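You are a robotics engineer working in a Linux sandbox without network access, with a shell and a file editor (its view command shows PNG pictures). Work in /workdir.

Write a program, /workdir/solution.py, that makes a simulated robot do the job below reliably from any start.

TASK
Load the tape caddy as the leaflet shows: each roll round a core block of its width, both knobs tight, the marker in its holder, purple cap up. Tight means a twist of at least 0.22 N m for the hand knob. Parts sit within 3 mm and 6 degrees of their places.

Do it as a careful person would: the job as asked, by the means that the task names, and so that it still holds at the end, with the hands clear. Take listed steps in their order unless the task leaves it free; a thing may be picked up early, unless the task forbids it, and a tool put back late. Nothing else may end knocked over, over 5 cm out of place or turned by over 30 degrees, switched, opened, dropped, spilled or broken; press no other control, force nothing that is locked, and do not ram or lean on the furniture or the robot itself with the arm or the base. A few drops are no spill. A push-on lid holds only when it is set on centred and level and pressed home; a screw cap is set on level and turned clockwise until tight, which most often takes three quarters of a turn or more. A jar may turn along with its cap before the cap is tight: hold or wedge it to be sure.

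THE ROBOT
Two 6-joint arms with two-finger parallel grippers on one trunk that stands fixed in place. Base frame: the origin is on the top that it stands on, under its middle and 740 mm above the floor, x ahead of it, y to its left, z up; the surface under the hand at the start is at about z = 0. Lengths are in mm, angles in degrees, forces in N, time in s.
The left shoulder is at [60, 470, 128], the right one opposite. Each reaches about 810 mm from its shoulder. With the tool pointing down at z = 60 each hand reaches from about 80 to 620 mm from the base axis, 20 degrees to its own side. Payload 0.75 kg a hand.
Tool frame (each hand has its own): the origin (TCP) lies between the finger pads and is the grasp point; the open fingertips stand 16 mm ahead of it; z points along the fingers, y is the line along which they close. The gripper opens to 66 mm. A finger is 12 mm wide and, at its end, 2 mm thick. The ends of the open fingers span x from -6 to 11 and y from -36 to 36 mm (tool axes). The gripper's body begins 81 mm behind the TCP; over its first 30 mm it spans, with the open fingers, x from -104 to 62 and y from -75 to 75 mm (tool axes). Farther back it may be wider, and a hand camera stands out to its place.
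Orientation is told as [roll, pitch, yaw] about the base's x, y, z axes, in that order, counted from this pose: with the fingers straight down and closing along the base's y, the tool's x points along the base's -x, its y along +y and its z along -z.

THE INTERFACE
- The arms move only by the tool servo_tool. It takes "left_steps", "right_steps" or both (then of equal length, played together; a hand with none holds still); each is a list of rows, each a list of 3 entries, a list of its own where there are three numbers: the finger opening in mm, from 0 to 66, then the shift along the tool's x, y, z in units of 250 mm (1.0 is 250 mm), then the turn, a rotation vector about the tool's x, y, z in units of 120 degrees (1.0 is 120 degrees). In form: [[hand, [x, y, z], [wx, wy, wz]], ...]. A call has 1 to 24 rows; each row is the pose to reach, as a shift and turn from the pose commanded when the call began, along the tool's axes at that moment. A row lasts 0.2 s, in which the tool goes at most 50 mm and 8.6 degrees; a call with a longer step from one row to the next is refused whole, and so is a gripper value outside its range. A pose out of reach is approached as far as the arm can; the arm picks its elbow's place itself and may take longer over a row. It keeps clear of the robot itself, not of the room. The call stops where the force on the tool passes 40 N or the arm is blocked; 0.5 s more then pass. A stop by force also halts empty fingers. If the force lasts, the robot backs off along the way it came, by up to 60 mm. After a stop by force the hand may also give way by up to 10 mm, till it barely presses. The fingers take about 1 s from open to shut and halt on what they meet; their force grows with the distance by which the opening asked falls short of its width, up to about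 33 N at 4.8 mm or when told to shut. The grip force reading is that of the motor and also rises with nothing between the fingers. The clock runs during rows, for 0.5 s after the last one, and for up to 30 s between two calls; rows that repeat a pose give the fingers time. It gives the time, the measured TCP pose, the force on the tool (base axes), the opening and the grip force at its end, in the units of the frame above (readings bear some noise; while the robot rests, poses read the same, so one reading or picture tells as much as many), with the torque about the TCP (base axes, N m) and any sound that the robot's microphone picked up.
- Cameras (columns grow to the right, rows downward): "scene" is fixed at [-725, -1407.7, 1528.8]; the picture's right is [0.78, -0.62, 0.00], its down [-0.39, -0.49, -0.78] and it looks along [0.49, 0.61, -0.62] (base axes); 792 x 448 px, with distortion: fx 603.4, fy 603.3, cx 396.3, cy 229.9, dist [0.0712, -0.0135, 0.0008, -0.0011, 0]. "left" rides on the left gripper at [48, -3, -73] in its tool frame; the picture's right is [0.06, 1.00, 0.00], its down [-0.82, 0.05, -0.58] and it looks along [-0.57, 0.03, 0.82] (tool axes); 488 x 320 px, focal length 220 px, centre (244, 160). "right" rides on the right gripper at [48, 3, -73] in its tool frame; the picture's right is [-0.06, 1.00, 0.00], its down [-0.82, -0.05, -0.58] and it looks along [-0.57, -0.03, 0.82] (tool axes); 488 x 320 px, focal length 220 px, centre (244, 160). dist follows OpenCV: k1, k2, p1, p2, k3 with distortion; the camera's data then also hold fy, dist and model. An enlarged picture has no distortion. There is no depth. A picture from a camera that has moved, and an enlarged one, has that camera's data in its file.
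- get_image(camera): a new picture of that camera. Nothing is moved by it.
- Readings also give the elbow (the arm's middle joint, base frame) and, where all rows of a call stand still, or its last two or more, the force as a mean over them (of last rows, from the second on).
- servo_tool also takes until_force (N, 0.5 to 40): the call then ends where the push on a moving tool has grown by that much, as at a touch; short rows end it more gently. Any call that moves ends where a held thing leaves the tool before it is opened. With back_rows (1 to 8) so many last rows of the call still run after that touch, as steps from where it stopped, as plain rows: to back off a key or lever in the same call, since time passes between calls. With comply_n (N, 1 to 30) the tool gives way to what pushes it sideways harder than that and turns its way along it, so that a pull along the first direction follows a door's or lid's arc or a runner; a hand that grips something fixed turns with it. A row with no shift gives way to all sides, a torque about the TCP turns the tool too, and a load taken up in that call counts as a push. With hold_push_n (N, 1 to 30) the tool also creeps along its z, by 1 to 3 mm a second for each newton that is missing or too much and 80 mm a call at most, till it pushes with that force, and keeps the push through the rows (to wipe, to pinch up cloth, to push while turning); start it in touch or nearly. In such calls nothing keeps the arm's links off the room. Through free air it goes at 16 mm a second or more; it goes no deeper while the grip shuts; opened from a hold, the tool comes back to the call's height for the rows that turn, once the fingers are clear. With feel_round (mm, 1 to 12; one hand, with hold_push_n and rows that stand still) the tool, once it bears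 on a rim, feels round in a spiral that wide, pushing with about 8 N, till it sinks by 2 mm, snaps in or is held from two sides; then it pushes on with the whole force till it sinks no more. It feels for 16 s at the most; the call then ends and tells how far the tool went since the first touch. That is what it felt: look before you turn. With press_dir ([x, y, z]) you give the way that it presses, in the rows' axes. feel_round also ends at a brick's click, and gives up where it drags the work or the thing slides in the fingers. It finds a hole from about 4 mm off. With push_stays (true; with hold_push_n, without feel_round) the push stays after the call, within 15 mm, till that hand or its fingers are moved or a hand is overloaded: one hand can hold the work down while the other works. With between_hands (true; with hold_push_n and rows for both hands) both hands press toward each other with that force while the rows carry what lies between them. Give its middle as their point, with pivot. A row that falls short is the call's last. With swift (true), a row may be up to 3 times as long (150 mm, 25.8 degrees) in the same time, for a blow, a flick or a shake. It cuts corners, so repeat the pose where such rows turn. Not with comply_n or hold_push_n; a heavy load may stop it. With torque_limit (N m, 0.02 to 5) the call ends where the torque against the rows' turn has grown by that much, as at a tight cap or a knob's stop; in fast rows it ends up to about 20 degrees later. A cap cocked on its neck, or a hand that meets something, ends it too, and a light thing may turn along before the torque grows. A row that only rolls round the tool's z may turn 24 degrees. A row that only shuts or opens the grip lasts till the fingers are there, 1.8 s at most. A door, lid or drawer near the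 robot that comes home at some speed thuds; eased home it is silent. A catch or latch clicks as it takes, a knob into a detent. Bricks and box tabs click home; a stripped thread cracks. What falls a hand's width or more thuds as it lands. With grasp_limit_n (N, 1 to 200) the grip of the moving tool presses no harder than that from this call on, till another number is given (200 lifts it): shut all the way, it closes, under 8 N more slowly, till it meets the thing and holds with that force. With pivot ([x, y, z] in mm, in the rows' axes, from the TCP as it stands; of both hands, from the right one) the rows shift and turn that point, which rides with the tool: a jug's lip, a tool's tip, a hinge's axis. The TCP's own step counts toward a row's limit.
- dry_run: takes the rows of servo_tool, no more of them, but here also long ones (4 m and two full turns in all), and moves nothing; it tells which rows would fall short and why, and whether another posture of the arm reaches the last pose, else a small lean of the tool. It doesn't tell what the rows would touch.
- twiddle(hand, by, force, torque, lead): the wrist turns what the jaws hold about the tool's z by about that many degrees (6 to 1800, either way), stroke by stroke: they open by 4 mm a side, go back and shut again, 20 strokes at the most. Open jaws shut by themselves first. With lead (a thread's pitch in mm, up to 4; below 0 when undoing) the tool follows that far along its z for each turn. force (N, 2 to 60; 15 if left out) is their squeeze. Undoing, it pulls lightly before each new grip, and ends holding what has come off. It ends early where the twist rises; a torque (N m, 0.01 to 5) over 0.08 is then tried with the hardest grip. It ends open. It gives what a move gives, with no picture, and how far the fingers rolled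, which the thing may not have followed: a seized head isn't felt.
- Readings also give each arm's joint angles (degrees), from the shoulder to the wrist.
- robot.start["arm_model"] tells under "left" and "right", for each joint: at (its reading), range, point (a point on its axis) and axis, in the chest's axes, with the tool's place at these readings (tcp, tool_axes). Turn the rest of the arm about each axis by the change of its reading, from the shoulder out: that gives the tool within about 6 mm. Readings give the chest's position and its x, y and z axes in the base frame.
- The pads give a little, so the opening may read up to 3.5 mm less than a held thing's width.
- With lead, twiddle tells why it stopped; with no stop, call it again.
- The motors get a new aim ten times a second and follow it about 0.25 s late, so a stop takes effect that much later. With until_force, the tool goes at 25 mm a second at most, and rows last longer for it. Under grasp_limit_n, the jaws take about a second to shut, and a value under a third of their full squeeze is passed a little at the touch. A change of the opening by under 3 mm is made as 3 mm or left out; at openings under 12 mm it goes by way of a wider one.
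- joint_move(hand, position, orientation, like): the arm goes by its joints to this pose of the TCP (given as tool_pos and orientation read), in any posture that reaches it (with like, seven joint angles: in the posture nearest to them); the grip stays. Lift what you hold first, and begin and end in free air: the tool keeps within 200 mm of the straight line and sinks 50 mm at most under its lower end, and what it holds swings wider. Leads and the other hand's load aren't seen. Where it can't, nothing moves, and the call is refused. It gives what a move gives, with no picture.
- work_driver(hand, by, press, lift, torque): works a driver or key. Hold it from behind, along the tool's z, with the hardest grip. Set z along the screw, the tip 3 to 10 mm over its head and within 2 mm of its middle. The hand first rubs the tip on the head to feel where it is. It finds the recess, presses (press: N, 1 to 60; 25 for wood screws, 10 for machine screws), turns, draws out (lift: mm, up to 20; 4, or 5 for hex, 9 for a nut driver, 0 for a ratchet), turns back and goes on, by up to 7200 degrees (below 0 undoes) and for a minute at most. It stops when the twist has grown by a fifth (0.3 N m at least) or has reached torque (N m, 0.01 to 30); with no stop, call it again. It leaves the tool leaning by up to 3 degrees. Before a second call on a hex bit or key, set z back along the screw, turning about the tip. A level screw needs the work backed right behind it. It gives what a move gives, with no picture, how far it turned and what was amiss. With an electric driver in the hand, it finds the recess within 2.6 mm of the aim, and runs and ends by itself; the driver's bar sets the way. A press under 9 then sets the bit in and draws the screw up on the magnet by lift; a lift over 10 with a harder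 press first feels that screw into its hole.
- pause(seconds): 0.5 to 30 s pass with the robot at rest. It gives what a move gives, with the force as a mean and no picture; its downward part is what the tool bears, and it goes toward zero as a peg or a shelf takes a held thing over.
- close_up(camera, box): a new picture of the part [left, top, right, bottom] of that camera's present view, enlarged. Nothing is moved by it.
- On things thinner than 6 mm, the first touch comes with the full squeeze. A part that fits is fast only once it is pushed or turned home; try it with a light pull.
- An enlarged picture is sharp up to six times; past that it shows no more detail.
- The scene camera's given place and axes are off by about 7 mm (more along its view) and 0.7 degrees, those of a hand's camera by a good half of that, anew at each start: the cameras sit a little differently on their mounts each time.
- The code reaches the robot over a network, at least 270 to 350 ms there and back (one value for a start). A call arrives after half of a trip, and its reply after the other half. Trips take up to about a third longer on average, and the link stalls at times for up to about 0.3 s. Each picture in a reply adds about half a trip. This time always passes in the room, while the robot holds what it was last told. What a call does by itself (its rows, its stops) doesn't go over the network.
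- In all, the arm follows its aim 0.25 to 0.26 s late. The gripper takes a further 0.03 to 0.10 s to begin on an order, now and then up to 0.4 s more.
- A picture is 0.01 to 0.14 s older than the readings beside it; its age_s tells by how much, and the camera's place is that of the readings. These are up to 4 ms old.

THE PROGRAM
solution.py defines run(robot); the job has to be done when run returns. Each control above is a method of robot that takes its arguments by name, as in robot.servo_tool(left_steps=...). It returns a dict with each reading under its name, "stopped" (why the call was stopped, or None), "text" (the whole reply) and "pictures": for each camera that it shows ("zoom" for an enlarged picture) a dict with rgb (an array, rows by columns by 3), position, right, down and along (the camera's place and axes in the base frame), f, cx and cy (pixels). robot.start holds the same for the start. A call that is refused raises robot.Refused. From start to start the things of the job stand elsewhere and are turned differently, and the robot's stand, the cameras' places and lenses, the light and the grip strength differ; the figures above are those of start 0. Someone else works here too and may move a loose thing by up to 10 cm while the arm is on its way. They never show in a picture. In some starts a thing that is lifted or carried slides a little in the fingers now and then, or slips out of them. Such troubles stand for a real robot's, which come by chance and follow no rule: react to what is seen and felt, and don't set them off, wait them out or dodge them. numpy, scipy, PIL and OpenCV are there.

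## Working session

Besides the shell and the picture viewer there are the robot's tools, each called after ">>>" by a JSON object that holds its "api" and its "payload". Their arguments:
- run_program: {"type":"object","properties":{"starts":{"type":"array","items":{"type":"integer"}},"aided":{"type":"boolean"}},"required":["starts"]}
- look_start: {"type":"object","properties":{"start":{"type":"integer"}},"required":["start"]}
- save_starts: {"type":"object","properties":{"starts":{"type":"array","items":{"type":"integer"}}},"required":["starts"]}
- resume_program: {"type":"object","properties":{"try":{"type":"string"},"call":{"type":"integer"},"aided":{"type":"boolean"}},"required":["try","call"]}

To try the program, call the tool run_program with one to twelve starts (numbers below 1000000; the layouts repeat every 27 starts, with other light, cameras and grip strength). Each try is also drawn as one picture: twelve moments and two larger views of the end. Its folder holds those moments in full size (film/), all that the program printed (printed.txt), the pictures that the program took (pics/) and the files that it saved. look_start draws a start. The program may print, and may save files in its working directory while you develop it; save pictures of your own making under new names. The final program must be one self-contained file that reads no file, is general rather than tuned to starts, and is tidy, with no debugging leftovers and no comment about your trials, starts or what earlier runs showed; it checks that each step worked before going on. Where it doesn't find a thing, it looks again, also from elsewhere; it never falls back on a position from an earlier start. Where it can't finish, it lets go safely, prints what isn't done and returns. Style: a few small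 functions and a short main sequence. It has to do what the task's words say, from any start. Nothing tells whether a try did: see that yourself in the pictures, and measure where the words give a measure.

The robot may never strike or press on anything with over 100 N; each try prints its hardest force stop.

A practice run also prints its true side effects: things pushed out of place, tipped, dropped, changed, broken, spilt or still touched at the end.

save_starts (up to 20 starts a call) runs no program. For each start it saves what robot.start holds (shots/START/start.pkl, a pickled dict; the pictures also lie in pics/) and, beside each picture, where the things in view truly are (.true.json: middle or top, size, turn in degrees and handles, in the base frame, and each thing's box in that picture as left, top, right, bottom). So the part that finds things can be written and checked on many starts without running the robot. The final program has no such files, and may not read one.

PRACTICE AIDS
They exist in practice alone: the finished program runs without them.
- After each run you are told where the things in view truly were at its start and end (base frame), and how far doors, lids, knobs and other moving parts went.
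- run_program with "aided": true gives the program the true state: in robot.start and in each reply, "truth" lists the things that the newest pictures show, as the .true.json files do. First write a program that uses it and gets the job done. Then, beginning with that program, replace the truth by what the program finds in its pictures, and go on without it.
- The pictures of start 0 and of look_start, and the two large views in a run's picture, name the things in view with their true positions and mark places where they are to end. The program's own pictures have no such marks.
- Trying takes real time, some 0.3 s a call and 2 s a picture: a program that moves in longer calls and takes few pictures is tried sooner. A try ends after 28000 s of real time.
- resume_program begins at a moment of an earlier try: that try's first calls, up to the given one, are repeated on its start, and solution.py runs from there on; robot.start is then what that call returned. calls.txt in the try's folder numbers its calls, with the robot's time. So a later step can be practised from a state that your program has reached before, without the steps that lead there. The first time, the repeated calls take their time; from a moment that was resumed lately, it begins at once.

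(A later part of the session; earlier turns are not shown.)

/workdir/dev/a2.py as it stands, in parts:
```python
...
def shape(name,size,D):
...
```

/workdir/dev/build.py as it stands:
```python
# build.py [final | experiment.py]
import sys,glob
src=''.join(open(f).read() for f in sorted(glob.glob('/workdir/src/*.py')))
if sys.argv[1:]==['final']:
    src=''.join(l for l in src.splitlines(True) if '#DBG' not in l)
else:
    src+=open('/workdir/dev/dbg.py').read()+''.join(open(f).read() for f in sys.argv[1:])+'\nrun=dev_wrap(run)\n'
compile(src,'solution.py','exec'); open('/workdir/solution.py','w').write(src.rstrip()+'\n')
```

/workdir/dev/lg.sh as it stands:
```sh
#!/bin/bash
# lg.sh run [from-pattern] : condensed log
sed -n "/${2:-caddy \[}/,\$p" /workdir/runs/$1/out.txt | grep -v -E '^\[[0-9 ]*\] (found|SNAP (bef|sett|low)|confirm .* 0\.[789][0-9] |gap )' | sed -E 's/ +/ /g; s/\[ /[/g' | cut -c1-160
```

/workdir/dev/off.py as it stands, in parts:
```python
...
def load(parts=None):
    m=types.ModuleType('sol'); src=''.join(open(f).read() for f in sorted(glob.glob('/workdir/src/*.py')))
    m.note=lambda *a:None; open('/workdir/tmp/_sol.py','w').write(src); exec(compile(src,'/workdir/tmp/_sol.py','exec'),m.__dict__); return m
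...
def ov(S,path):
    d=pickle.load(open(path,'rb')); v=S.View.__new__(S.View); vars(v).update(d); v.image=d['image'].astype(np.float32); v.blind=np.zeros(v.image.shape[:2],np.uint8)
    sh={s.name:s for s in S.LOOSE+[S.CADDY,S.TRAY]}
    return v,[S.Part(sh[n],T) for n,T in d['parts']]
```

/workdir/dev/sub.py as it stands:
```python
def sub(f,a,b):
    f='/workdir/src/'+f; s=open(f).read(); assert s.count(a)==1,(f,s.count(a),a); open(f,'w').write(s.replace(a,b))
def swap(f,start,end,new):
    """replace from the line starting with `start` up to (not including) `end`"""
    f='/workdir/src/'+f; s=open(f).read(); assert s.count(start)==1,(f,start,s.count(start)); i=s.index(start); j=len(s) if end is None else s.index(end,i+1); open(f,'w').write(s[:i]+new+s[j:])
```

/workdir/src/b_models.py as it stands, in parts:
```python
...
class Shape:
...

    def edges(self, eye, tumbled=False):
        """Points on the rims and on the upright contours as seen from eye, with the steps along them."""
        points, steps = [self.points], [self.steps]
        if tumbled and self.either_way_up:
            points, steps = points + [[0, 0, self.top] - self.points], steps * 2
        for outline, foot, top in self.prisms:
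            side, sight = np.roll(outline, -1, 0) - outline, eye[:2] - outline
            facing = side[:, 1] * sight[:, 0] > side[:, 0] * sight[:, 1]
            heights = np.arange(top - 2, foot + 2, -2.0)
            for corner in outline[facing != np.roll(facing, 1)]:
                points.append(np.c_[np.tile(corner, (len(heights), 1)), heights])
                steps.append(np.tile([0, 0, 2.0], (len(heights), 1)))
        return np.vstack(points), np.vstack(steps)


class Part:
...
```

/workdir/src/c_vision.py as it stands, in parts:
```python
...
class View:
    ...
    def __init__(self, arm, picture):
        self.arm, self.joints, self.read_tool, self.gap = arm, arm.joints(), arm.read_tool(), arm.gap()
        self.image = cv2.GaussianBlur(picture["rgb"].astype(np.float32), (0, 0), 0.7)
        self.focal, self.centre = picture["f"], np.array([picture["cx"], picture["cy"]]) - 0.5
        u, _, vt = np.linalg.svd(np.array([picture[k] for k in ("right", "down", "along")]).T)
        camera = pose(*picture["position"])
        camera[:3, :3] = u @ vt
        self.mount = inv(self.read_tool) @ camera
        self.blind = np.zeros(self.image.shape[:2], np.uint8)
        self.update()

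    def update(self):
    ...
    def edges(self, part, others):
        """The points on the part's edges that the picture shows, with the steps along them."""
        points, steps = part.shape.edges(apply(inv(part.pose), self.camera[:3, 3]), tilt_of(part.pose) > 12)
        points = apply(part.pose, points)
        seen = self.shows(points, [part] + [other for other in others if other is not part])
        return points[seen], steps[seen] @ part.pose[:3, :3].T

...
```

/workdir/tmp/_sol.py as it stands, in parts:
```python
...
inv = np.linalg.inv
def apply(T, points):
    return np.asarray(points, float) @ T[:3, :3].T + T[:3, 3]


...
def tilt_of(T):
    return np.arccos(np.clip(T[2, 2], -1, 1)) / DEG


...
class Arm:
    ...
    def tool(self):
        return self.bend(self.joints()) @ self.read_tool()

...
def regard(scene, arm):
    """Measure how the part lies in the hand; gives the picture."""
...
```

View /workdir/tmp/m.png

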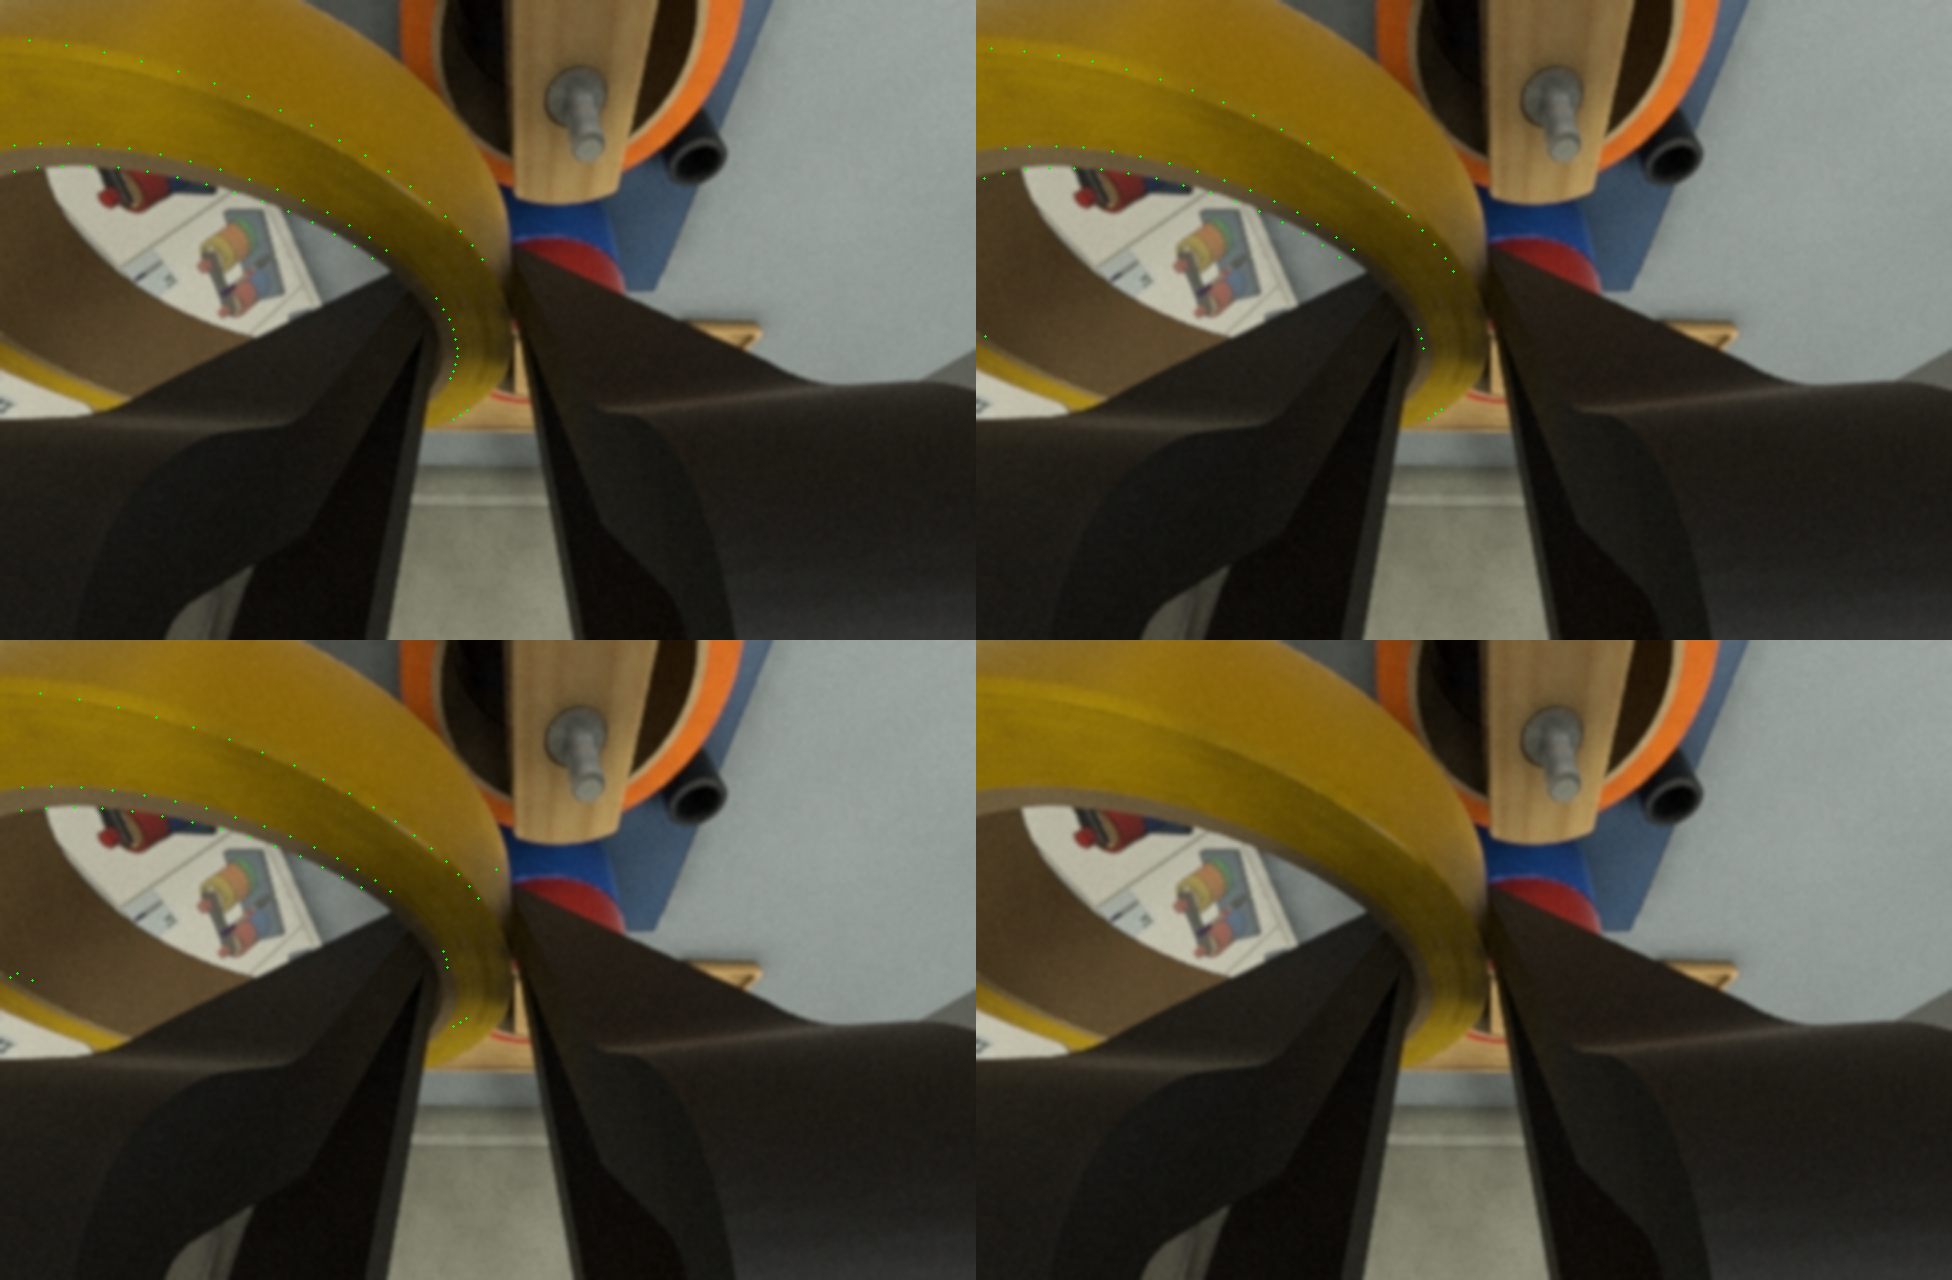

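```bash
cd /workdir/dev && python3 - <<'E'
from sub import *
sub('c_vision.py','''        points, steps = part.shape.edges(apply(inv(part.pose), self.camera[:3, 3]), tilt_of(part.pose) > 12)
''','''        foot_shows = part.shape is self.lifted or tilt_of(part.pose) > 12
        points, steps = part.shape.edges(apply(inv(part.pose), self.camera[:3, 3]), foot_shows)
''')
sub('c_vision.py','''        self.blind = np.zeros(self.image.shape[:2], np.uint8)
''','''        self.blind = np.zeros(self.image.shape[:2], np.uint8)
        self.lifted = arm.held and arm.held.shape
''')
sub('b_models.py','def edges(self, eye, tumbled=False):','def edges(self, eye, foot_shows):')
sub('b_models.py','if tumbled and self.either_way_up:','if foot_shows and self.either_way_up:')
E
sed -i 's/v.blind=np.zeros(v.image.shape\[:2\],np.uint8)$/v.blind=np.zeros(v.image.shape[:2],np.uint8); v.lifted=None/' off.py
cat > d39.py <<'E'
# replay regard() with / without the lower rim; compare with the truth
from off import *
import re,time
from multiprocessing import Pool
S=load(); S.show=lambda *a:None
def one(job):
    path,tw,m0,gap,truth=job
    v,parts=ov(S,path); p=parts[0]; G=S.inv(v.tool)@p.pose; name=p.shape.name
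    G0=G.copy(); G0[:3,3]-=tw[:3]; G0[:3,:3]=S.Rotation.from_rotvec(tw[3:]*S.DEG).as_matrix().T@G[:3,:3]
    c=S.apply(p.pose,[0,0,p.shape.top/2])
    cand=[t for t in truth if name.split()[-1][:4] in t['name'] and name.split()[0] in t['name']]
    if not cand: return None
    t=min(cand,key=lambda t:np.linalg.norm(t['centre']-c)); res=[]
    for lifted in (None,p.shape):
        v.lifted=lifted; q=S.Part(p.shape,v.tool@G0); out=[]
        S.note=lambda *a:out.append(a)
        arm=types.SimpleNamespace(look=lambda:v,held=q,grip=G0,passing=True,gap=lambda:gap); scene=types.SimpleNamespace(others=lambda p:[])
        try: S.regard(scene,arm)
        except S.Trouble: pass
        res.append(np.r_[out[0][2],v.tool[:3,:3].T@(S.apply(q.pose,[0,0,p.shape.top/2])-t['centre']),S.tilt_of(q.pose)-t['tilt']])
    return path[14:],name,np.array(res)
jobs=[]
for run in sys.argv[1:]:
    log=pickle.load(open(f'/workdir/runs/{run}/log.pkl','rb'))
    for l in open(f'/workdir/runs/{run}/out.txt'):
        m=re.match(r'\[(\d+) \d+\] regard (.*?) (\d\.\d+) \[(.*)\] (\S+)',l)
        if m and m[2] not in('hand knob','marker'): jobs.append((f'/workdir/runs/{run}/ov/{int(m[1]):04d}_regard.pkl',np.array(m[4].split(),float),float(m[3]),float(m[5]),log[int(m[1])][2].get('truth',[])))
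with Pool(2) as P:
    res=[r for r in P.map(one,[j for j in jobs if os.path.exists(j[0])]) if r]
for n in sorted(set(r[1] for r in res)):
    A=np.array([r[2] for r in res if r[1]==n])
    for k in (0,1): print(n.ljust(17),len(A),k,'match',np.percentile(A[:,k,0],[0,10,50]),'mean',A[:,k,1:].mean(0),'sd',A[:,k,1:].std(0),'max',np.abs(A[:,k,1:]).max(0))
E
time OMP_NUM_THREADS=1 python3 d39.py 029_start4 029_start6 029_start7 029_start9 025_start3 025_start8
```

```text
blue tape         23 0 match [0.78 0.82 0.86] mean [ 0.42 -0.92  0.22  0.06] sd [1.83 2.36 0.74 0.33] max [5.39 4.12 2.03 0.54]
blue tape         23 1 match [0.82 0.82 0.87] mean [ 0.16 -0.87  0.37  0.2 ] sd [1.89 2.36 0.83 0.43] max [5.   4.1  2.36 0.94]
green tape        30 0 match [0.81 0.86 0.89] mean [ 0.96  0.75 -0.03  0.2 ] sd [1.8  2.13 0.8  0.6 ] max [5.93 4.89 2.56 2.42]
green tape        30 1 match [0.83 0.89 0.91] mean [ 0.88  0.73 -0.01  0.33] sd [1.8  2.09 0.84 0.62] max [5.9  4.9  2.16 2.28]
orange tape       25 0 match [0.79 0.87 0.92] mean [ 0.76  0.55  0.4  -0.08] sd [1.7  2.18 0.98 0.58] max [5.77 5.12 1.88 1.52]
orange tape       25 1 match [0.88 0.89 0.92] mean [ 0.82  0.53  0.3  -0.06] sd [1.7  2.22 0.91 0.59] max [5.72 5.18 1.8  1.58]
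red tape          18 0 match [0.79 0.79 0.84] mean [ 0.84 -0.44  0.51  0.05] sd [1.92 2.24 1.21 0.59] max [6.53 3.99 2.91 1.47]
red tape          18 1 match [0.77 0.78 0.84] mean [ 0.76 -0.39  0.54  0.14] sd [1.98 2.28 1.25 0.54] max [6.49 4.12 2.93 1.54]
thick core block  69 0 match [0.81 0.86 0.89] mean [ 0.21  0.2   0.79 -0.04] sd [1.51 2.52 0.88 0.53] max [5.59 6.78 2.6  1.09]
thick core block  69 1 match [0.8  0.85 0.89] mean [ 0.32  0.2   0.71 -0.07] sd [1.5  2.53 0.88 0.46] max [5.35 6.8  2.61 0.95]
thin core block   39 0 match [0.79 0.83 0.87] mean [ 0.82  0.83  0.48 -0.03] sd [1.19 2.62 0.66 0.55] max [2.76 6.9  1.56 1.07]
thin core block   39 1 match [0.74 0.8  0.86] mean [ 0.68  0.81  0.62 -0.04] sd [1.2  2.62 0.66 0.54] max [2.73 6.88 1.62 1.04]
yellow tape       24 0 match [0.8  0.81 0.9 ] mean [ 0.91  0.29 -0.    0.05] sd [1.69 2.36 1.09 1.17] max [5.4  4.58 3.01 5.2 ]
yellow tape       24 1 match [0.84 0.85 0.93] mean [ 0.88  0.46 -0.11  0.01] sd [1.46 2.42 0.81 0.57] max [3.98 4.62 2.31 1.03]
yoke              18 0 match [0.89 0.91 0.94] mean [ 0.76  0.44 -0.02  0.15] sd [2.41 2.1  0.78 0.31] max [8.26 4.19 2.13 0.59]
yoke              18 1 match [0.89 0.91 0.94] mean [ 0.76  0.44 -0.02  0.15] sd [2.41 2.1  0.78 0.31] max [8.26 4.19 2.13 0.59]
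real	0m24.781s
user	0m48.387s
sys	0m0.136s
```

```bash
cd /workdir && python3 dev/build.py && cp -r src bak/src_v6
```

```text
(no output)
```

>>> {"api": "run_program", "payload": {"starts": [27,28,29,10,11,12], "aided": true}}

```text
start 27: the program ran to its end; ended at 1307 s after 706 calls; force stops 0; side effects: none; picture: runs/030_start27/film.png
truly, at the start (base frame, mm): caddy base middle [378.0, 0.0, 72.0], turned -90.0 degrees; thick core block middle [382.0, -479.0, 25.0], turned 97.0 degrees; blue court tape middle [263.0, 240.0, 31.0], turned -90.0 degrees; thin core block middle [446.0, -235.0, 19.0], turned -90.0 degrees; green court tape middle [320.0, 360.0, 19.0], turned -90.0 degrees; thick core block middle [310.0, -235.0, 31.0], turned -90.0 degrees; red court tape middle [453.0, 360.0, 31.0], turned -90.0 degrees; thick core block middle [514.0, -235.0, 31.0], turned -90.0 degrees; orange court tape middle [493.0, 240.0, 31.0], turned -90.0 degrees; thin core block middle [378.0, -235.0, 19.0], turned -90.0 degrees; yellow court tape middle [378.0, 240.0, 19.0], turned -90.0 degrees; carrying yoke middle [366.0, -318.0, 13.0], turned -4.0 degrees; chalk marker middle [508.0, -380.0, 65.0], turned -90.0 degrees; hand knob middle [155.0, -257.0, 11.0], turned 79.0 degrees; parts tray middle [378.0, -300.0, 13.0], turned -90.0 degrees; parts tray middle [378.0, 300.0, 8.0], turned -90.0 degrees
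truly, at the end (base frame, mm): caddy base middle [378.0, 0.0, 72.0], turned -90.0 degrees; thick core block middle [395.0, 75.0, 93.0], turned -89.0 degrees; blue court tape middle [396.0, 74.0, 43.0], turned -153.0 degrees; green court tape middle [396.0, -74.0, 31.0], turned -134.0 degrees; thick core block middle [395.0, 75.0, 43.0], turned -90.0 degrees; red court tape middle [394.0, 75.0, 93.0], turned -161.0 degrees; orange court tape middle [397.0, -73.0, 68.0], turned -133.0 degrees; thin core block middle [396.0, -74.0, 106.0], turned -89.0 degrees; yellow court tape middle [397.0, -74.0, 106.0], turned -122.0 degrees; carrying yoke middle [396.0, 1.0, 128.0], turned 90.0 degrees; chalk marker middle [319.0, 0.0, 77.0], turned -43.0 degrees; hand knob middle [396.0, -74.0, 145.0], turned -127.0 degrees; hand knob middle [395.0, 76.0, 145.0], turned 44.0 degrees; parts tray middle [378.0, -300.0, 13.0], turned -90.0 degrees; parts tray middle [378.0, 300.0, 8.0], turned -90.0 degrees
Trying again: the right arm was stopped: stopped in row 5 (right hand): the held thing left the tool; the commanded pose is now the measured one
The caddy is loaded.

start 28: the program ran to its end; ended at 1298 s after 700 calls; force stops 0; side effects: none; picture: runs/030_start28/film.png
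truly, at the start (base frame, mm): caddy base middle [387.0, -10.0, 72.0], turned -93.0 degrees; thick core block middle [131.0, -243.0, 25.0], turned 163.0 degrees; blue court tape middle [263.0, 240.0, 31.0], turned -90.0 degrees; thin core block middle [446.0, -235.0, 19.0], turned -90.0 degrees; green court tape middle [320.0, 360.0, 19.0], turned -90.0 degrees; thick core block middle [310.0, -235.0, 31.0], turned -90.0 degrees; red court tape middle [453.0, 360.0, 31.0], turned -90.0 degrees; thick core block middle [514.0, -235.0, 31.0], turned -90.0 degrees; orange court tape middle [493.0, 240.0, 31.0], turned -90.0 degrees; thin core block middle [378.0, -235.0, 19.0], turned -90.0 degrees; yellow court tape middle [378.0, 240.0, 19.0], turned -90.0 degrees; carrying yoke middle [348.0, -318.0, 13.0], turned 0.0 degrees; chalk marker middle [508.0, -380.0, 65.0], turned -90.0 degrees; hand knob middle [361.0, -381.0, 17.0], turned -173.0 degrees; hand knob middle [392.0, -476.0, 11.0], turned 19.0 degrees; parts tray middle [378.0, -300.0, 13.0], turned -90.0 degrees
truly, at the end (base frame, mm): caddy base middle [383.0, -9.0, 72.0], turned -92.0 degrees; thick core block middle [402.0, 65.0, 43.0], turned 88.0 degrees; blue court tape middle [402.0, 64.0, 43.0], turned -151.0 degrees; green court tape middle [399.0, -83.0, 31.0], turned -132.0 degrees; thick core block middle [403.0, 65.0, 93.0], turned -92.0 degrees; red court tape middle [404.0, 65.0, 93.0], turned -160.0 degrees; thick core block middle [399.0, -84.0, 68.0], turned -92.0 degrees; orange court tape middle [400.0, -84.0, 68.0], turned -133.0 degrees; thin core block middle [399.0, -84.0, 106.0], turned -91.0 degrees; yellow court tape middle [399.0, -83.0, 106.0], turned -109.0 degrees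; carrying yoke middle [400.0, -10.0, 128.0], turned 88.0 degrees; chalk marker middle [324.0, -7.0, 77.0], turned -44.0 degrees; hand knob middle [403.0, 66.0, 145.0], turned 86.0 degrees; hand knob middle [399.0, -84.0, 145.0], turned -128.0 degrees; parts tray middle [378.0, 300.0, 8.0], turned -90.0 degrees; parts tray middle [378.0, -300.0, 13.0], turned -90.0 degrees
The caddy is loaded.

start 29: the program ran to its end; ended at 1543 s after 846 calls; force stops 0; side effects: none; picture: runs/030_start29/film.png
truly, at the start (base frame, mm): caddy base middle [390.0, -11.0, 72.0], turned -90.0 degrees; thick core block middle [141.0, -246.0, 25.0], turned 66.0 degrees; blue court tape middle [256.0, 245.0, 31.0], turned -93.0 degrees; thin core block middle [446.0, -235.0, 19.0], turned -90.0 degrees; green court tape middle [319.0, 361.0, 19.0], turned -93.0 degrees; thick core block middle [310.0, -235.0, 31.0], turned -90.0 degrees; red court tape middle [452.0, 354.0, 31.0], turned -93.0 degrees; thick core block middle [514.0, -235.0, 31.0], turned -90.0 degrees; orange court tape middle [486.0, 232.0, 31.0], turned -93.0 degrees; thin core block middle [378.0, -235.0, 19.0], turned -90.0 degrees; yellow court tape middle [371.0, 239.0, 19.0], turned -93.0 degrees; carrying yoke middle [311.0, -327.0, 13.0], turned 177.0 degrees; chalk marker middle [508.0, -380.0, 65.0], turned -90.0 degrees; hand knob middle [213.0, -446.0, 11.0], turned -47.0 degrees; parts tray middle [378.0, -300.0, 13.0], turned -90.0 degrees; parts tray middle [374.0, 298.0, 8.0], turned -93.0 degrees
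truly, at the end (base frame, mm): caddy base middle [387.0, -10.0, 72.0], turned -89.0 degrees; thick core block middle [405.0, 65.0, 43.0], turned 90.0 degrees; blue court tape middle [405.0, 64.0, 43.0], turned -165.0 degrees; green court tape middle [406.0, -84.0, 31.0], turned -133.0 degrees; thick core block middle [405.0, 65.0, 93.0], turned 91.0 degrees; red court tape middle [406.0, 65.0, 93.0], turned -163.0 degrees; orange court tape middle [408.0, -83.0, 68.0], turned -136.0 degrees; thin core block middle [407.0, -84.0, 106.0], turned -89.0 degrees; yellow court tape middle [407.0, -83.0, 106.0], turned -106.0 degrees; carrying yoke middle [405.0, -9.0, 128.0], turned -89.0 degrees; chalk marker middle [329.0, -11.0, 77.0], turned -45.0 degrees; hand knob middle [406.0, -84.0, 145.0], turned 95.0 degrees; hand knob middle [404.0, 66.0, 145.0], turned 134.0 degrees; parts tray middle [374.0, 298.0, 8.0], turned -93.0 degrees; parts tray middle [378.0, -300.0, 13.0], turned -90.0 degrees
Trying again: the right arm was stopped: stopped in row 4 (right hand): the held thing left the tool; the commanded pose is now the measured one
Trying again: the fingers met something on their way to the hand knob
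Trying again: the fingers met something on their way to the hand knob
The caddy is loaded.

start 10: the program ran to its end; ended at 1355 s after 701 calls; force stops 0; side effects: none; picture: runs/030_start10/film.png
truly, at the start (base frame, mm): caddy base middle [394.0, -12.0, 72.0], turned -88.0 degrees; blue court tape middle [264.0, 241.0, 31.0], turned -91.0 degrees; thin core block middle [446.0, -235.0, 19.0], turned -90.0 degrees; green court tape middle [324.0, 360.0, 19.0], turned -91.0 degrees; thick core block middle [305.0, -212.0, 31.0], turned -177.0 degrees; red court tape middle [457.0, 357.0, 31.0], turned -91.0 degrees; thick core block middle [514.0, -235.0, 31.0], turned -90.0 degrees; orange court tape middle [494.0, 236.0, 31.0], turned -91.0 degrees; thin core block middle [378.0, -235.0, 19.0], turned -90.0 degrees; yellow court tape middle [379.0, 238.0, 19.0], turned -91.0 degrees; carrying yoke middle [351.0, -375.0, 13.0], turned 172.0 degrees; chalk marker middle [508.0, -380.0, 65.0], turned -90.0 degrees; hand knob middle [214.0, -472.0, 11.0], turned 50.0 degrees; hand knob middle [300.0, -462.0, 11.0], turned 168.0 degrees; parts tray middle [378.0, -300.0, 13.0], turned -90.0 degrees; parts tray middle [381.0, 298.0, 8.0], turned -91.0 degrees
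truly, at the end (base frame, mm): caddy base middle [388.0, -13.0, 72.0], turned -89.0 degrees; thick core block middle [406.0, 61.0, 43.0], turned -90.0 degrees; blue court tape middle [406.0, 61.0, 43.0], turned -161.0 degrees; green court tape middle [409.0, -87.0, 31.0], turned -134.0 degrees; thick core block middle [406.0, 62.0, 93.0], turned -90.0 degrees; red court tape middle [406.0, 61.0, 93.0], turned -166.0 degrees; thick core block middle [408.0, -88.0, 68.0], turned -89.0 degrees; orange court tape middle [407.0, -88.0, 68.0], turned -136.0 degrees; thin core block middle [407.0, -87.0, 106.0], turned -89.0 degrees; yellow court tape middle [407.0, -87.0, 106.0], turned -102.0 degrees; carrying yoke middle [407.0, -12.0, 128.0], turned -89.0 degrees; chalk marker middle [330.0, -14.0, 77.0], turned -45.0 degrees; hand knob middle [405.0, 62.0, 145.0], turned -1.0 degrees; hand knob middle [407.0, -88.0, 145.0], turned -39.0 degrees; parts tray middle [381.0, 298.0, 8.0], turned -91.0 degrees; parts tray middle [378.0, -300.0, 13.0], turned -90.0 degrees
The caddy is loaded.

start 11: the program ran to its end; ended at 1315 s after 690 calls; force stops 0; side effects: none; picture: runs/030_start11/film.png
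truly, at the start (base frame, mm): caddy base middle [384.0, -1.0, 72.0], turned -87.0 degrees; thick core block middle [160.0, -294.0, 25.0], turned -111.0 degrees; blue court tape middle [248.0, 240.0, 31.0], turned -88.0 degrees; thin core block middle [446.0, -235.0, 19.0], turned -90.0 degrees; green court tape middle [301.0, 362.0, 19.0], turned -88.0 degrees; thick core block middle [310.0, -235.0, 31.0], turned -90.0 degrees; red court tape middle [434.0, 366.0, 31.0], turned -88.0 degrees; thick core block middle [514.0, -235.0, 31.0], turned -90.0 degrees; orange court tape middle [478.0, 248.0, 31.0], turned -88.0 degrees; thin core block middle [378.0, -235.0, 19.0], turned -90.0 degrees; yellow court tape middle [363.0, 244.0, 19.0], turned -88.0 degrees; carrying yoke middle [348.0, -318.0, 13.0], turned 0.0 degrees; chalk marker middle [508.0, -380.0, 65.0], turned -90.0 degrees; hand knob middle [288.0, -472.0, 11.0], turned -38.0 degrees; hand knob middle [271.0, -400.0, 17.0], turned 176.0 degrees; parts tray middle [378.0, -300.0, 13.0], turned -90.0 degrees
truly, at the end (base frame, mm): caddy base middle [380.0, -2.0, 72.0], turned -88.0 degrees; thick core block middle [396.0, 73.0, 43.0], turned -88.0 degrees; blue court tape middle [396.0, 73.0, 43.0], turned -159.0 degrees; green court tape middle [402.0, -75.0, 31.0], turned -129.0 degrees; thick core block middle [396.0, 74.0, 93.0], turned -88.0 degrees; red court tape middle [397.0, 73.0, 93.0], turned -162.0 degrees; orange court tape middle [403.0, -76.0, 68.0], turned -127.0 degrees; thin core block middle [402.0, -76.0, 106.0], turned -86.0 degrees; yellow court tape middle [404.0, -75.0, 106.0], turned -97.0 degrees; carrying yoke middle [399.0, 0.0, 128.0], turned 92.0 degrees;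 chalk marker middle [322.0, -4.0, 77.0], turned -43.0 degrees; hand knob middle [401.0, -76.0, 145.0], turned -176.0 degrees; hand knob middle [396.0, 74.0, 145.0], turned 178.0 degrees; parts tray middle [361.0, 304.0, 8.0], turned -88.0 degrees; parts tray middle [378.0, -300.0, 13.0], turned -90.0 degrees
The caddy is loaded.

start 12: the program ran to its end; ended at 1337 s after 703 calls; force stops 0; side effects: none; picture: runs/030_start12/film.png
truly, at the start (base frame, mm): caddy base middle [387.0, -15.0, 72.0], turned -90.0 degrees; thick core block middle [148.0, -239.0, 25.0], turned 111.0 degrees; blue court tape middle [267.0, 238.0, 31.0], turned -85.0 degrees; thin core block middle [446.0, -235.0, 19.0], turned -90.0 degrees; green court tape middle [314.0, 363.0, 19.0], turned -85.0 degrees; thick core block middle [281.0, -244.0, 31.0], turned -122.0 degrees; red court tape middle [446.0, 373.0, 31.0], turned -85.0 degrees; thick core block middle [514.0, -235.0, 31.0], turned -90.0 degrees; orange court tape middle [496.0, 257.0, 31.0], turned -85.0 degrees; thin core block middle [378.0, -235.0, 19.0], turned -90.0 degrees; yellow court tape middle [381.0, 248.0, 19.0], turned -85.0 degrees; carrying yoke middle [348.0, -318.0, 13.0], turned 0.0 degrees; chalk marker middle [508.0, -380.0, 65.0], turned -90.0 degrees; hand knob middle [305.0, -461.0, 11.0], turned 141.0 degrees; parts tray middle [378.0, -300.0, 13.0], turned -90.0 degrees; parts tray middle [376.0, 307.0, 8.0], turned -85.0 degrees
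truly, at the end (base frame, mm): caddy base middle [383.0, -14.0, 72.0], turned -89.0 degrees; thick core block middle [400.0, 61.0, 43.0], turned 90.0 degrees; blue court tape middle [400.0, 60.0, 43.0], turned -150.0 degrees; green court tape middle [402.0, -88.0, 31.0], turned -129.0 degrees; thick core block middle [400.0, 61.0, 93.0], turned -89.0 degrees; red court tape middle [400.0, 60.0, 93.0], turned -159.0 degrees; orange court tape middle [403.0, -88.0, 68.0], turned -135.0 degrees; thin core block middle [402.0, -89.0, 106.0], turned -89.0 degrees; yellow court tape middle [402.0, -88.0, 106.0], turned -114.0 degrees; carrying yoke middle [401.0, -13.0, 128.0], turned 91.0 degrees; chalk marker middle [325.0, -14.0, 77.0], turned -43.0 degrees; hand knob middle [400.0, 61.0, 145.0], turned -91.0 degrees; hand knob middle [402.0, -89.0, 145.0], turned 52.0 degrees; parts tray middle [376.0, 307.0, 8.0], turned -85.0 degrees; parts tray middle [378.0, -300.0, 13.0], turned -90.0 degrees
The caddy is loaded.
```

```bash
cd /workdir && for r in 27 28 29 10 11 12; do echo "== $r"; grep -E "placed .*tape" runs/030_start$r/out.txt | sed -E 's/ +/ /g; s/\[ /[/g' | cut -c1-90; done; dev/lg.sh 030_start11 "step 9" | head -32; cd dev;  python3 d33.py 030_start11 | grep -E "tape" | cut -c1-160
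```

```text
== 27
[178 320] placed blue tape 0.95 [0.17 -1.65 0.03 -0.87 0.77 0. ]
[224 396] placed green tape 0.93 [0.62 1.12 -0.75 -0. -0.32 -0. ]
[319 557] placed red tape 0.98 [-0.68 -1.17 -0.07 0.11 0.16 -0. ]
[365 634] placed orange tape 0.96 [0.06 0.97 0.29 0.42 0.51 0. ]
[439 755] placed yellow tape 0.97 [0.7 0.6 0.22 -0.23 0.01 0. ]
== 28
[161 286] placed blue tape 0.95 [-0.33 -1.44 -0.22 -0.52 0.16 0. ]
[209 367] placed green tape 0.92 [0.21 1.34 -0.36 -0.04 -0.17 -0. ]
[306 528] placed red tape 0.97 [1.05 -0.31 0.18 0.16 -0.24 -0. ]
[352 605] placed orange tape 0.95 [0.16 0.52 0.51 0.79 0.94 0. ]
[424 720] placed yellow tape 0.96 [0.19 1.04 -0.11 0.09 0.46 -0. ]
== 29
[159 285] placed blue tape 0.95 [0.04 -1.76 -0.21 -0.67 0.81 0. ]
[204 358] placed green tape 0.94 [0.26 1.26 -0.96 -0.4 -0.42 -0. ]
[363 647] placed red tape 0.98 [1.05 -0.57 -0.39 0.08 0.16 -0. ]
[413 733] placed orange tape 0.95 [0.96 1.04 0.03 0.26 0.39 0. ]
[483 846] placed yellow tape 0.98 [-0.05 0.81 0.3 -0.1 -0.04 0. ]
== 10
[164 307] placed blue tape 0.94 [-0.23 -1.52 0.22 -0.87 1.12 -0. ]
[211 388] placed green tape 0.92 [2. 1.63 -1.16 -0.62 -0.26 0. ]
[310 564] placed red tape 0.96 [0. -1.25 -0.31 -0.13 0.33 -0. ]
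[359 649] placed orange tape 0.98 [-0.67 0.72 0.15 0.55 0.53 0. ]
[432 775] placed yellow tape 0.97 [-0.34 1.07 -0. -0.05 0.08 0. ]
== 11
[156 286] placed blue tape 0.95 [0.11 -1.28 0.1 -0.51 0.79 0. ]
[200 361] placed green tape 0.91 [0.42 1.1 -0.19 -0.61 0.68 0. ]
[299 531] placed red tape 0.97 [0.54 -0.53 0.23 0.08 0.23 -0. ]
[344 609] placed orange tape 0.93 [0.16 0.21 0.54 0.43 1.12 0. ]
[413 725] placed yellow tape 0.98 [1.1 0.21 0.62 0.13 0.3 -0. ]
== 12
[159 288] placed blue tape 0.94 [-0.16 -1.35 -0.19 -0.84 0.63 0. ]
[205 366] placed green tape 0.94 [0.11 0.65 -0.57 0.15 -0.22 -0. ]
[306 541] placed red tape 0.98 [0.35 -1.65 -0.14 0.15 0.24 -0. ]
[354 623] placed orange tape 0.93 [0.42 1.13 -0.11 0.2 0.75 0. ]
[427 748] placed yellow tape 0.97 [0.07 0.19 0.19 -0.21 0.17 0. ]
[368 648] SNAP step 9
[371 654] pick left yellow tape [323.17 223.08 28.64] -62.16 0.02 0
[376 662] feel [-0.32 -0.11 0.84 0.1 0.18 0.32] [0.6, -0.3, 2.7]
[377 664] feel [0.43 -0.02 -0.38 0.08 -0.41 -0.06] [0.7, 0.3, 2.7]
[380 667] regard yellow tape 0.97 [1.32 -1.35 -0.28 0.22 0.12 -0. ] 13.30
[381 667] set_down left [161.47 -3.29 22.93] -90.00 0.13 0.00
[384 676] stopped left stopped in row 9 (left hand): the force on the tool changed by as much as was asked; the commanded pose now li [161.14 -3.97 25.09] [0.1,
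[384 676] feel [0.33 0.68 -5.17 -0.08 -0.07 0.35] [0.1, 2.4, 0.3]
[389 683] pick right yellow tape [161.87 10.78 23.05] 74.59 20.00 0
[394 692] feel [-0.01 -0.75 -0.62 -0.16 0.15 -0.35] [-1.8, -5.7, 1.8]
[395 693] feel [0.57 -0.06 -0.08 0.06 -0.13 0.18] [-1.8, -6.4, 1.8]
[398 697] regard yellow tape 0.91 [-0.62 0.96 1.77 -0.64 0.93 0.23] 13.10
[402 704] regard yellow tape 0.90 [-0.97 0.49 -2.74 0.55 -2.22 -0.19] 13.10
[402 704] caddy_in 0.90 [0.29 0.04 0.71 0.66 -0.18 0.14]
[402 704] caddy_in 0.90 [0.01 0.02 0.69 0.66 -0.18 0. ]
[405 712] settle [0.75 0.01 0.08 -0.22 0.03 -0.45]
[406 715] settle [-0.55 0.21 -0.02 0.18 -0.24 0.36]
[407 715] regard yellow tape 0.93 [0.04 0.39 -0.35 0.28 -0.32 -0.09] 13.10
[407 715] off [-0.1 0.72 -0.16]
[408 718] feel [-0.21 -1.8 -4.36 -0.25 0.12 -0.1 ] [0.5, -0.4, 7.5]
[413 725] caddy_in 0.81 [-0.53 0.1 -0.31 0.01 0.25 -0.32]
[413 725] caddy_in 0.79 [-0.03 0.09 -0.35 0.03 0.23 -0.01]
[413 725] placed yellow tape 0.98 [1.1 0.21 0.62 0.13 0.3 -0. ]
[413 725] SNAP step 10
[415 725] pick right yoke [307.42 -317.55 25.16] 0.40 15.02 0
[420 736] feel [-0.23 -1.53 -1.52 -0.56 0.21 -0.21] [0.7, -0.2, 3.2]
[421 738] feel [0.08 -0.03 0.66 0.27 -0.03 0.09] [0.7, 0.4, 2.4]
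[424 741] regard yoke 0.96 [-0.6 -0.73 -0.74 -0.34 0.2 -0.38] 31.40
[427 748] regard yoke 0.93 [0.12 0.18 0.25 -0.24 -0.01 0.07] 31.40
[427 748] caddy_in 0.87 [-0.15 0.09 0.45 -0.07 0.03 0.16]
[427 748] caddy_in 0.88 [-0.02 0.01 0.46 -0.07 0.01 0.01]
[430 756] settle [0.1 -0.16 -0.86 0. -0.24 -0.24]
030_start11 151 settled blue tape believed [0.04 0.29] true [1.05 1.07] t0
030_start11 152 lowered blue tape believed [-0.22 -2.19] true [ 1.94 -0.98] t0 [ 1.94 -0.98] t0 [ 1.94 -0.98] t0
030_start11 195 settled green tape believed [-0.98  0.19] true [-0.76  0.06] t0
030_start11 196 lowered green tape believed [-0.69  2.05] true [0.29 1.01] t2 [0.29 1.01] t0 [0.29 1.01] t0
030_start11 293 settled red tape believed [-0.69 -0.08] true [0.58 0.18] t1
030_start11 295 lowered red tape believed [-0.3  -1.71] true [1.57 0.13] t0 [1.57 0.13] t0 [1.57 0.13] t0
030_start11 339 settled orange tape believed [ 0.33 -0.8 ] true [ 1.   -1.09] t1
030_start11 340 lowered orange tape believed [-0.73  2.21] true [0.1  0.96] t1 [ 1.05 -0.09] t0 [ 1.05 -0.09] t0
030_start11 407 settled yellow tape believed [-0.41 -2.12] true [ 0.34 -2.23] t1
030_start11 409 lowered yellow tape believed [-0.23  0.88] true [1.52 0.7 ] t0 [1.52 0.7 ] t0 [1.52 0.7 ] t0
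```

```bash
cd /workdir/dev && cat > d40.py <<'E'
from off import *
run=sys.argv[1]; a=int(sys.argv[2]); names=sys.argv[3].split(',')
log=pickle.load(open('/workdir/runs/'+run+'/log.pkl','rb')); last=None
for i,(n,k,r) in enumerate(log):
    if i>=a and r.get('truth'):
        tr=[(t['name'][:4],[int(x) for x in t['centre']]) for t in r['truth'] if any(x in t['name'] for x in names) and -130<t['centre'][1]<20 and 340<t['centre'][0]<440 and t['centre'][2]<150]
        tr=[(n,c[:2]) for n,c in tr]
        if tr!=last and len(tr)>=2: print(i,tr); last=tr
print(log[-1][2]['truth'][0] if log[-1][2].get('truth') else '')
E
python3 d40.py 030_start11 409 caddy,yellow,orange,knob,thin | head -60
```

```text
409 [('cadd', [384, -1]), ('thin', [406, -74]), ('oran', [407, -75]), ('thin', [406, -74]), ('yell', [408, -74])]
500 [('cadd', [384, -1]), ('thin', [406, -74]), ('oran', [407, -74]), ('thin', [406, -74]), ('yell', [408, -74])]
507 [('cadd', [383, 0]), ('thin', [405, -74]), ('oran', [407, -74]), ('thin', [406, -74]), ('yell', [407, -74])]
514 [('cadd', [383, 0]), ('thin', [405, -74]), ('oran', [406, -74]), ('thin', [406, -74]), ('yell', [407, -74])]
530 [('cadd', [383, 0]), ('thin', [405, -73]), ('oran', [406, -74]), ('thin', [405, -74]), ('yell', [407, -73])]
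537 [('cadd', [383, 0]), ('thin', [405, -73]), ('oran', [406, -74]), ('thin', [405, -73]), ('yell', [407, -73])]
580 [('cadd', [383, 0]), ('thin', [405, -73]), ('oran', [407, -74]), ('thin', [406, -73]), ('yell', [408, -73])]
597 [('cadd', [382, 0]), ('thin', [405, -74]), ('oran', [406, -74]), ('thin', [405, -74]), ('yell', [407, -74])]
604 [('cadd', [382, -1]), ('thin', [404, -74]), ('oran', [406, -74]), ('thin', [405, -74]), ('yell', [407, -74])]
613 [('cadd', [381, -1]), ('thin', [403, -75]), ('oran', [404, -75]), ('thin', [403, -75]), ('yell', [405, -75])]
614 [('cadd', [381, -1]), ('thin', [403, -75]), ('oran', [404, -75]), ('thin', [403, -75]), ('yell', [405, -75]), ('hand', [403, -75])]
629 [('cadd', [381, -1]), ('thin', [403, -75]), ('oran', [404, -75]), ('thin', [403, -75]), ('yell', [405, -75]), ('hand', [402, -75])]
636 [('cadd', [381, -1]), ('thin', [402, -75]), ('oran', [404, -75]), ('thin', [403, -75]), ('yell', [405, -75]), ('hand', [402, -75])]
645 [('cadd', [381, -2]), ('thin', [401, -75]), ('oran', [403, -76]), ('thin', [402, -76]), ('yell', [404, -75]), ('hand', [401, -76])]
652 [('cadd', [380, -2]), ('thin', [401, -75]), ('oran', [403, -76]), ('thin', [402, -76]), ('yell', [404, -75]), ('hand', [401, -76])]
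{'name': 'caddy base', 'centre': [380.0, -2.0, 72.0], 'size': [280.0, 160.0, 143.0], 'yaw': -88.0, 'tilt': 0, 'foot_top_z': [0.0, 143.0]}
```

```bash
cd /workdir/dev && cat > d41.py <<'E'
# true offsets of the rolls from their rods (caddy frame), averaged over the calls after the yoke is on
from off import *
rows=[]
for run in sys.argv[1:]:
    log=pickle.load(open('/workdir/runs/'+run+'/log.pkl','rb')); acc={}
    for n,k,r in log:
        tr=r.get('truth') or []
        cad=[t for t in tr if t['name']=='caddy base']; yoke=[t for t in tr if 'yoke' in t['name'] and abs(t['centre'][2]-128)<1.5]
        if not cad or not yoke: continue
        c=np.array(cad[0]['centre'][:2]); bl=[np.array(t['centre'][:2]) for t in tr if 'block' in t['name']]
        L=[b for b in bl if b[1]>c[1]]; R=[b for b in bl if b[1]<c[1]]
        if not L or not R: continue
        L,R=np.mean(L,0),np.mean(R,0); ey=(L-R)/np.linalg.norm(L-R); ex=np.array([ey[1],-ey[0]])
        for t in tr:
            if 'tape' in t['name']:
                d=np.array(t['centre'][:2])-c; d=np.array([d@ex-18.1,d@ey]); d[1]-=75*np.sign(d[1])
                acc.setdefault(t['name'].split()[0],[]).append(d)
    row=[np.mean(acc.get(k,[[np.nan]*2]),0) for k in('blue','green','red','orange','yellow')]; rows.append(row)
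    print(run,*row)
rows=np.array(rows); print('mean',*np.nanmean(rows,0)); print('sd',*np.nanstd(rows,0)); print('max',np.nanmax(np.linalg.norm(rows,axis=2),0))
E
python3 d41.py 025_start3 029_start{4,6,7,9} 030_start{27,28,29,10,11,12}
```

```text
025_start3 [-2.32  0.4 ] [-2.19  0.51] [-0.1  -0.69] [1.45 0.67] [0.81 1.  ]
029_start4 [ 0.82 -1.08] [0.6  1.19] [ 0.37 -0.4 ] [0.79 0.87] [-0.22  1.08]
029_start6 [-0.3  -1.22] [-0.26  0.27] [-0.54 -0.5 ] [-0.69  0.07] [-0.91 -0.36]
029_start7 [-0.49 -1.33] [-0.96  0.68] [-1.71 -1.19] [-0.09  0.76] [1.08 0.62]
029_start9 [ 1.44 -0.88] [0.05 0.1 ] [-0.16 -0.7 ] [0.4  1.07] [-1.85 -0.45]
030_start27 [ 0.55 -1.3 ] [-0.56  0.71] [-1.44 -0.48] [0.44 1.51] [0.44 0.7 ]
030_start28 [-0.52 -1.51] [-0.28  1.22] [ 0.9  -0.68] [0.87 0.34] [-0.03  1.23]
030_start29 [-0.06 -0.92] [-0.37  1.04] [0.95 0.04] [1.25 1.2 ] [0.2  1.27]
030_start10 [ 0.25 -1.17] [1.47 0.84] [ 0.16 -1.03] [-0.11  0.4 ] [-0.15  1.15]
030_start11 [ 0.68 -1.06] [0.54 1.07] [ 1.   -0.51] [1.43 0.03] [2.43 0.68]
030_start12 [ 0.23 -1.1 ] [-0.49  0.13] [ 0.25 -1.24] [0.93 0.88] [0.16 0.31]
mean [ 0.03 -1.02] [-0.22  0.7 ] [-0.03 -0.67] [0.61 0.71] [0.18 0.66]
sd [0.93 0.48] [0.89 0.39] [0.87 0.35] [0.66 0.44] [1.04 0.57]
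max [2.35 2.25 2.08 1.73 2.53]
```

```bash
cd /workdir && for r in 27 28 29 10 11 12; do echo "== $r"; grep -E "press|thread|pull|tight|TROUBLE|locate|search_caddy|max elbow" runs/030_start$r/out.txt | awk '/press/{p=$0; n++; next} {if(p){print p; p=""}; print}' | sed -E 's/ +/ /g; s/\[ /[/g' | cut -c1-110; done
```

```text
== 27
[118 210] TROUBLE the right arm was stopped: stopped in row 5 (right hand): the held thing left the tool; the 
[130 233] SNAP locate 14 4
[503 864] press 140.98 [6.2, -7.1, 8.2]
[506 873] thread 1.55 0.27 [0.65 -0.49 -2.36 0.38 -0.09 -3.07 0.6 -0.14 -3.56]
[507 874] pull 0.00 [0.4, 1.3, -3.5]
[508 875] pull 0.03 [-3.1, 3.8, -15.2]
[575 1031] tight 135.06 [[155.0, -257.0, 11.0], [395.0, 76.0, 145.0]]
[598 1070] press 141.01 [5.3, 7.0, 7.2]
[601 1078] thread 0.51 0.49 [-0.21 0.13 -2.21 0.46 0.33 -2.19 0.55 -0.37 -2.5 ]
[602 1080] pull 0.02 [-3.7, -5.5, -13.4]
[675 1249] tight 133.91 [[396.0, -74.0, 145.0], [395.0, 76.0, 145.0]]
[706 1306] max elbow y 504.00
== 28
[496 846] press 141.10 [8.1, -6.9, 7.2]
[499 854] thread 0.61 0.54 [-0.2 0.61 -2.17 0.25 0.29 -2.07 -0.31 -0.28 -2.51]
[500 856] pull 0.07 [-7.2, 8.5, -12.2]
[572 1023] tight 134.71 [[403.0, 67.0, 145.0], [392.0, -476.0, 11.0]]
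[596 1065] press 140.77 [8.1, 7.9, 7.2]
[599 1074] thread 1.07 0.44 [-0.94 -0.6 -2.51 -1.36 -0.01 -2.72 -0.6 -0.01 -3.3 ]
[600 1075] pull 0.19 [-4.3, -5.3, -14.1]
[673 1248] tight 133.85 [[403.0, 66.0, 145.0], [399.0, -84.0, 145.0]]
[700 1297] max elbow y 508.10
== 29
[218 378] TROUBLE the right arm was stopped: stopped in row 4 (right hand): the held thing left the tool; the 
[231 402] SNAP locate 5 4
[245 440] SNAP locate 5 4
[521 906] TROUBLE the fingers met something on their way to the hand knob
[531 926] SNAP locate 3 4
[545 946] TROUBLE the fingers met something on their way to the hand knob
[555 966] SNAP locate 3 4
[598 1043] press 140.24 [9.8, -11.4, 7.2]
[601 1052] thread 0.72 0.61 [0.09 -1.07 -3.03 -0.46 -0.62 -3.16 0.04 0.04 -3.48]
[602 1053] pull -0.00 [-4.8, 6.7, -13.6]
[673 1220] tight 133.60 [[213.0, -446.0, 11.0], [405.0, 66.0, 145.0]]
[736 1300] press 140.29 [4.1, 4.6, 8.3]
[739 1308] thread 2.38 0.53 [0.2 -0.33 -3.37 0.16 -0.78 -4.13 -0.62 -0.56 -5.09]
[740 1310] pull 0.00 [0.1, -0.8, -4.8]
[741 1311] pull 0.13 [-1.6, -1.8, -13.0]
[816 1488] tight 133.90 [[406.0, -84.0, 145.0], [404.0, 66.0, 145.0]]
[846 1542] max elbow y 496.10
== 10
[496 890] press 140.81 [7.2, -7.2, 9.4]
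[499 899] thread 1.61 0.48 [0.74 -0.87 -3.01 0.3 -0.45 -3.22 0.86 -0.03 -3.8 ]
[500 900] pull 0.00 [-1.6, 3.0, -6.1]
[501 902] pull 0.11 [-3.4, 5.2, -14.2]
[573 1075] tight 134.82 [[406.0, 65.0, 145.0], [300.0, -462.0, 11.0]]
[595 1113] press 141.67 [8.2, 9.2, 7.0]
[598 1122] thread 0.49 0.90 [0.61 -0.51 -1.55 -0.38 -0.13 -1.54 -0.05 1.02 -1.83]
[599 1123] pull -0.00 [-0.1, -2.0, -7.4]
[600 1124] pull -0.13 [-5.7, -6.9, -17.1]
[673 1303] tight 134.24 [[405.0, 62.0, 145.0], [407.0, -88.0, 145.0]]
[701 1354] max elbow y 496.20
== 11
[477 841] press 140.13 [4.4, -4.4, 8.2]
[480 850] thread 1.97 0.84 [0.64 -0.53 -3.4 -0.3 -0.16 -4.03 0.12 0.92 -4.84]
[481 851] pull -0.00 [-4.6, 5.6, -10.3]
[554 1024] tight 134.45 [[288.0, -472.0, 11.0], [396.0, 76.0, 145.0]]
[582 1073] press 140.89 [5.3, 6.0, 9.5]
[585 1082] thread 0.79 0.55 [-0.38 -0.66 -2.19 -0.61 0.16 -2.52 0.3 -0.05 -2.9 ]
[586 1083] pull -0.01 [-7.1, -6.9, -9.0]
[587 1085] pull 0.08 [-6.8, -7.0, -13.0]
[662 1262] tight 134.23 [[401.0, -76.0, 145.0], [396.0, 74.0, 145.0]]
[690 1314] max elbow y 495.80
== 12
[492 862] press 140.65 [9.8, -9.6, 9.0]
[495 870] thread 0.62 0.59 [0.03 0.48 -2.58 0.78 0.78 -2.86 1.04 0.24 -2.97]
[496 872] pull 0.09 [-5.8, 7.2, -13.9]
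[567 1040] tight 134.21 [[401.0, 62.0, 145.0], [305.0, -461.0, 11.0]]
[597 1099] press 140.79 [8.2, 7.9, 7.6]
[600 1108] thread 0.59 0.85 [-1.04 -0.62 -2.45 -1.15 0.39 -2.63 0.15 0.16 -2.8 ]
[601 1109] pull 0.09 [-4.1, -4.7, -13.3]
[668 1268] tight 133.97 [[400.0, 61.0, 145.0], [402.0, -89.0, 145.0]]
[703 1337] max elbow y 502.10
```

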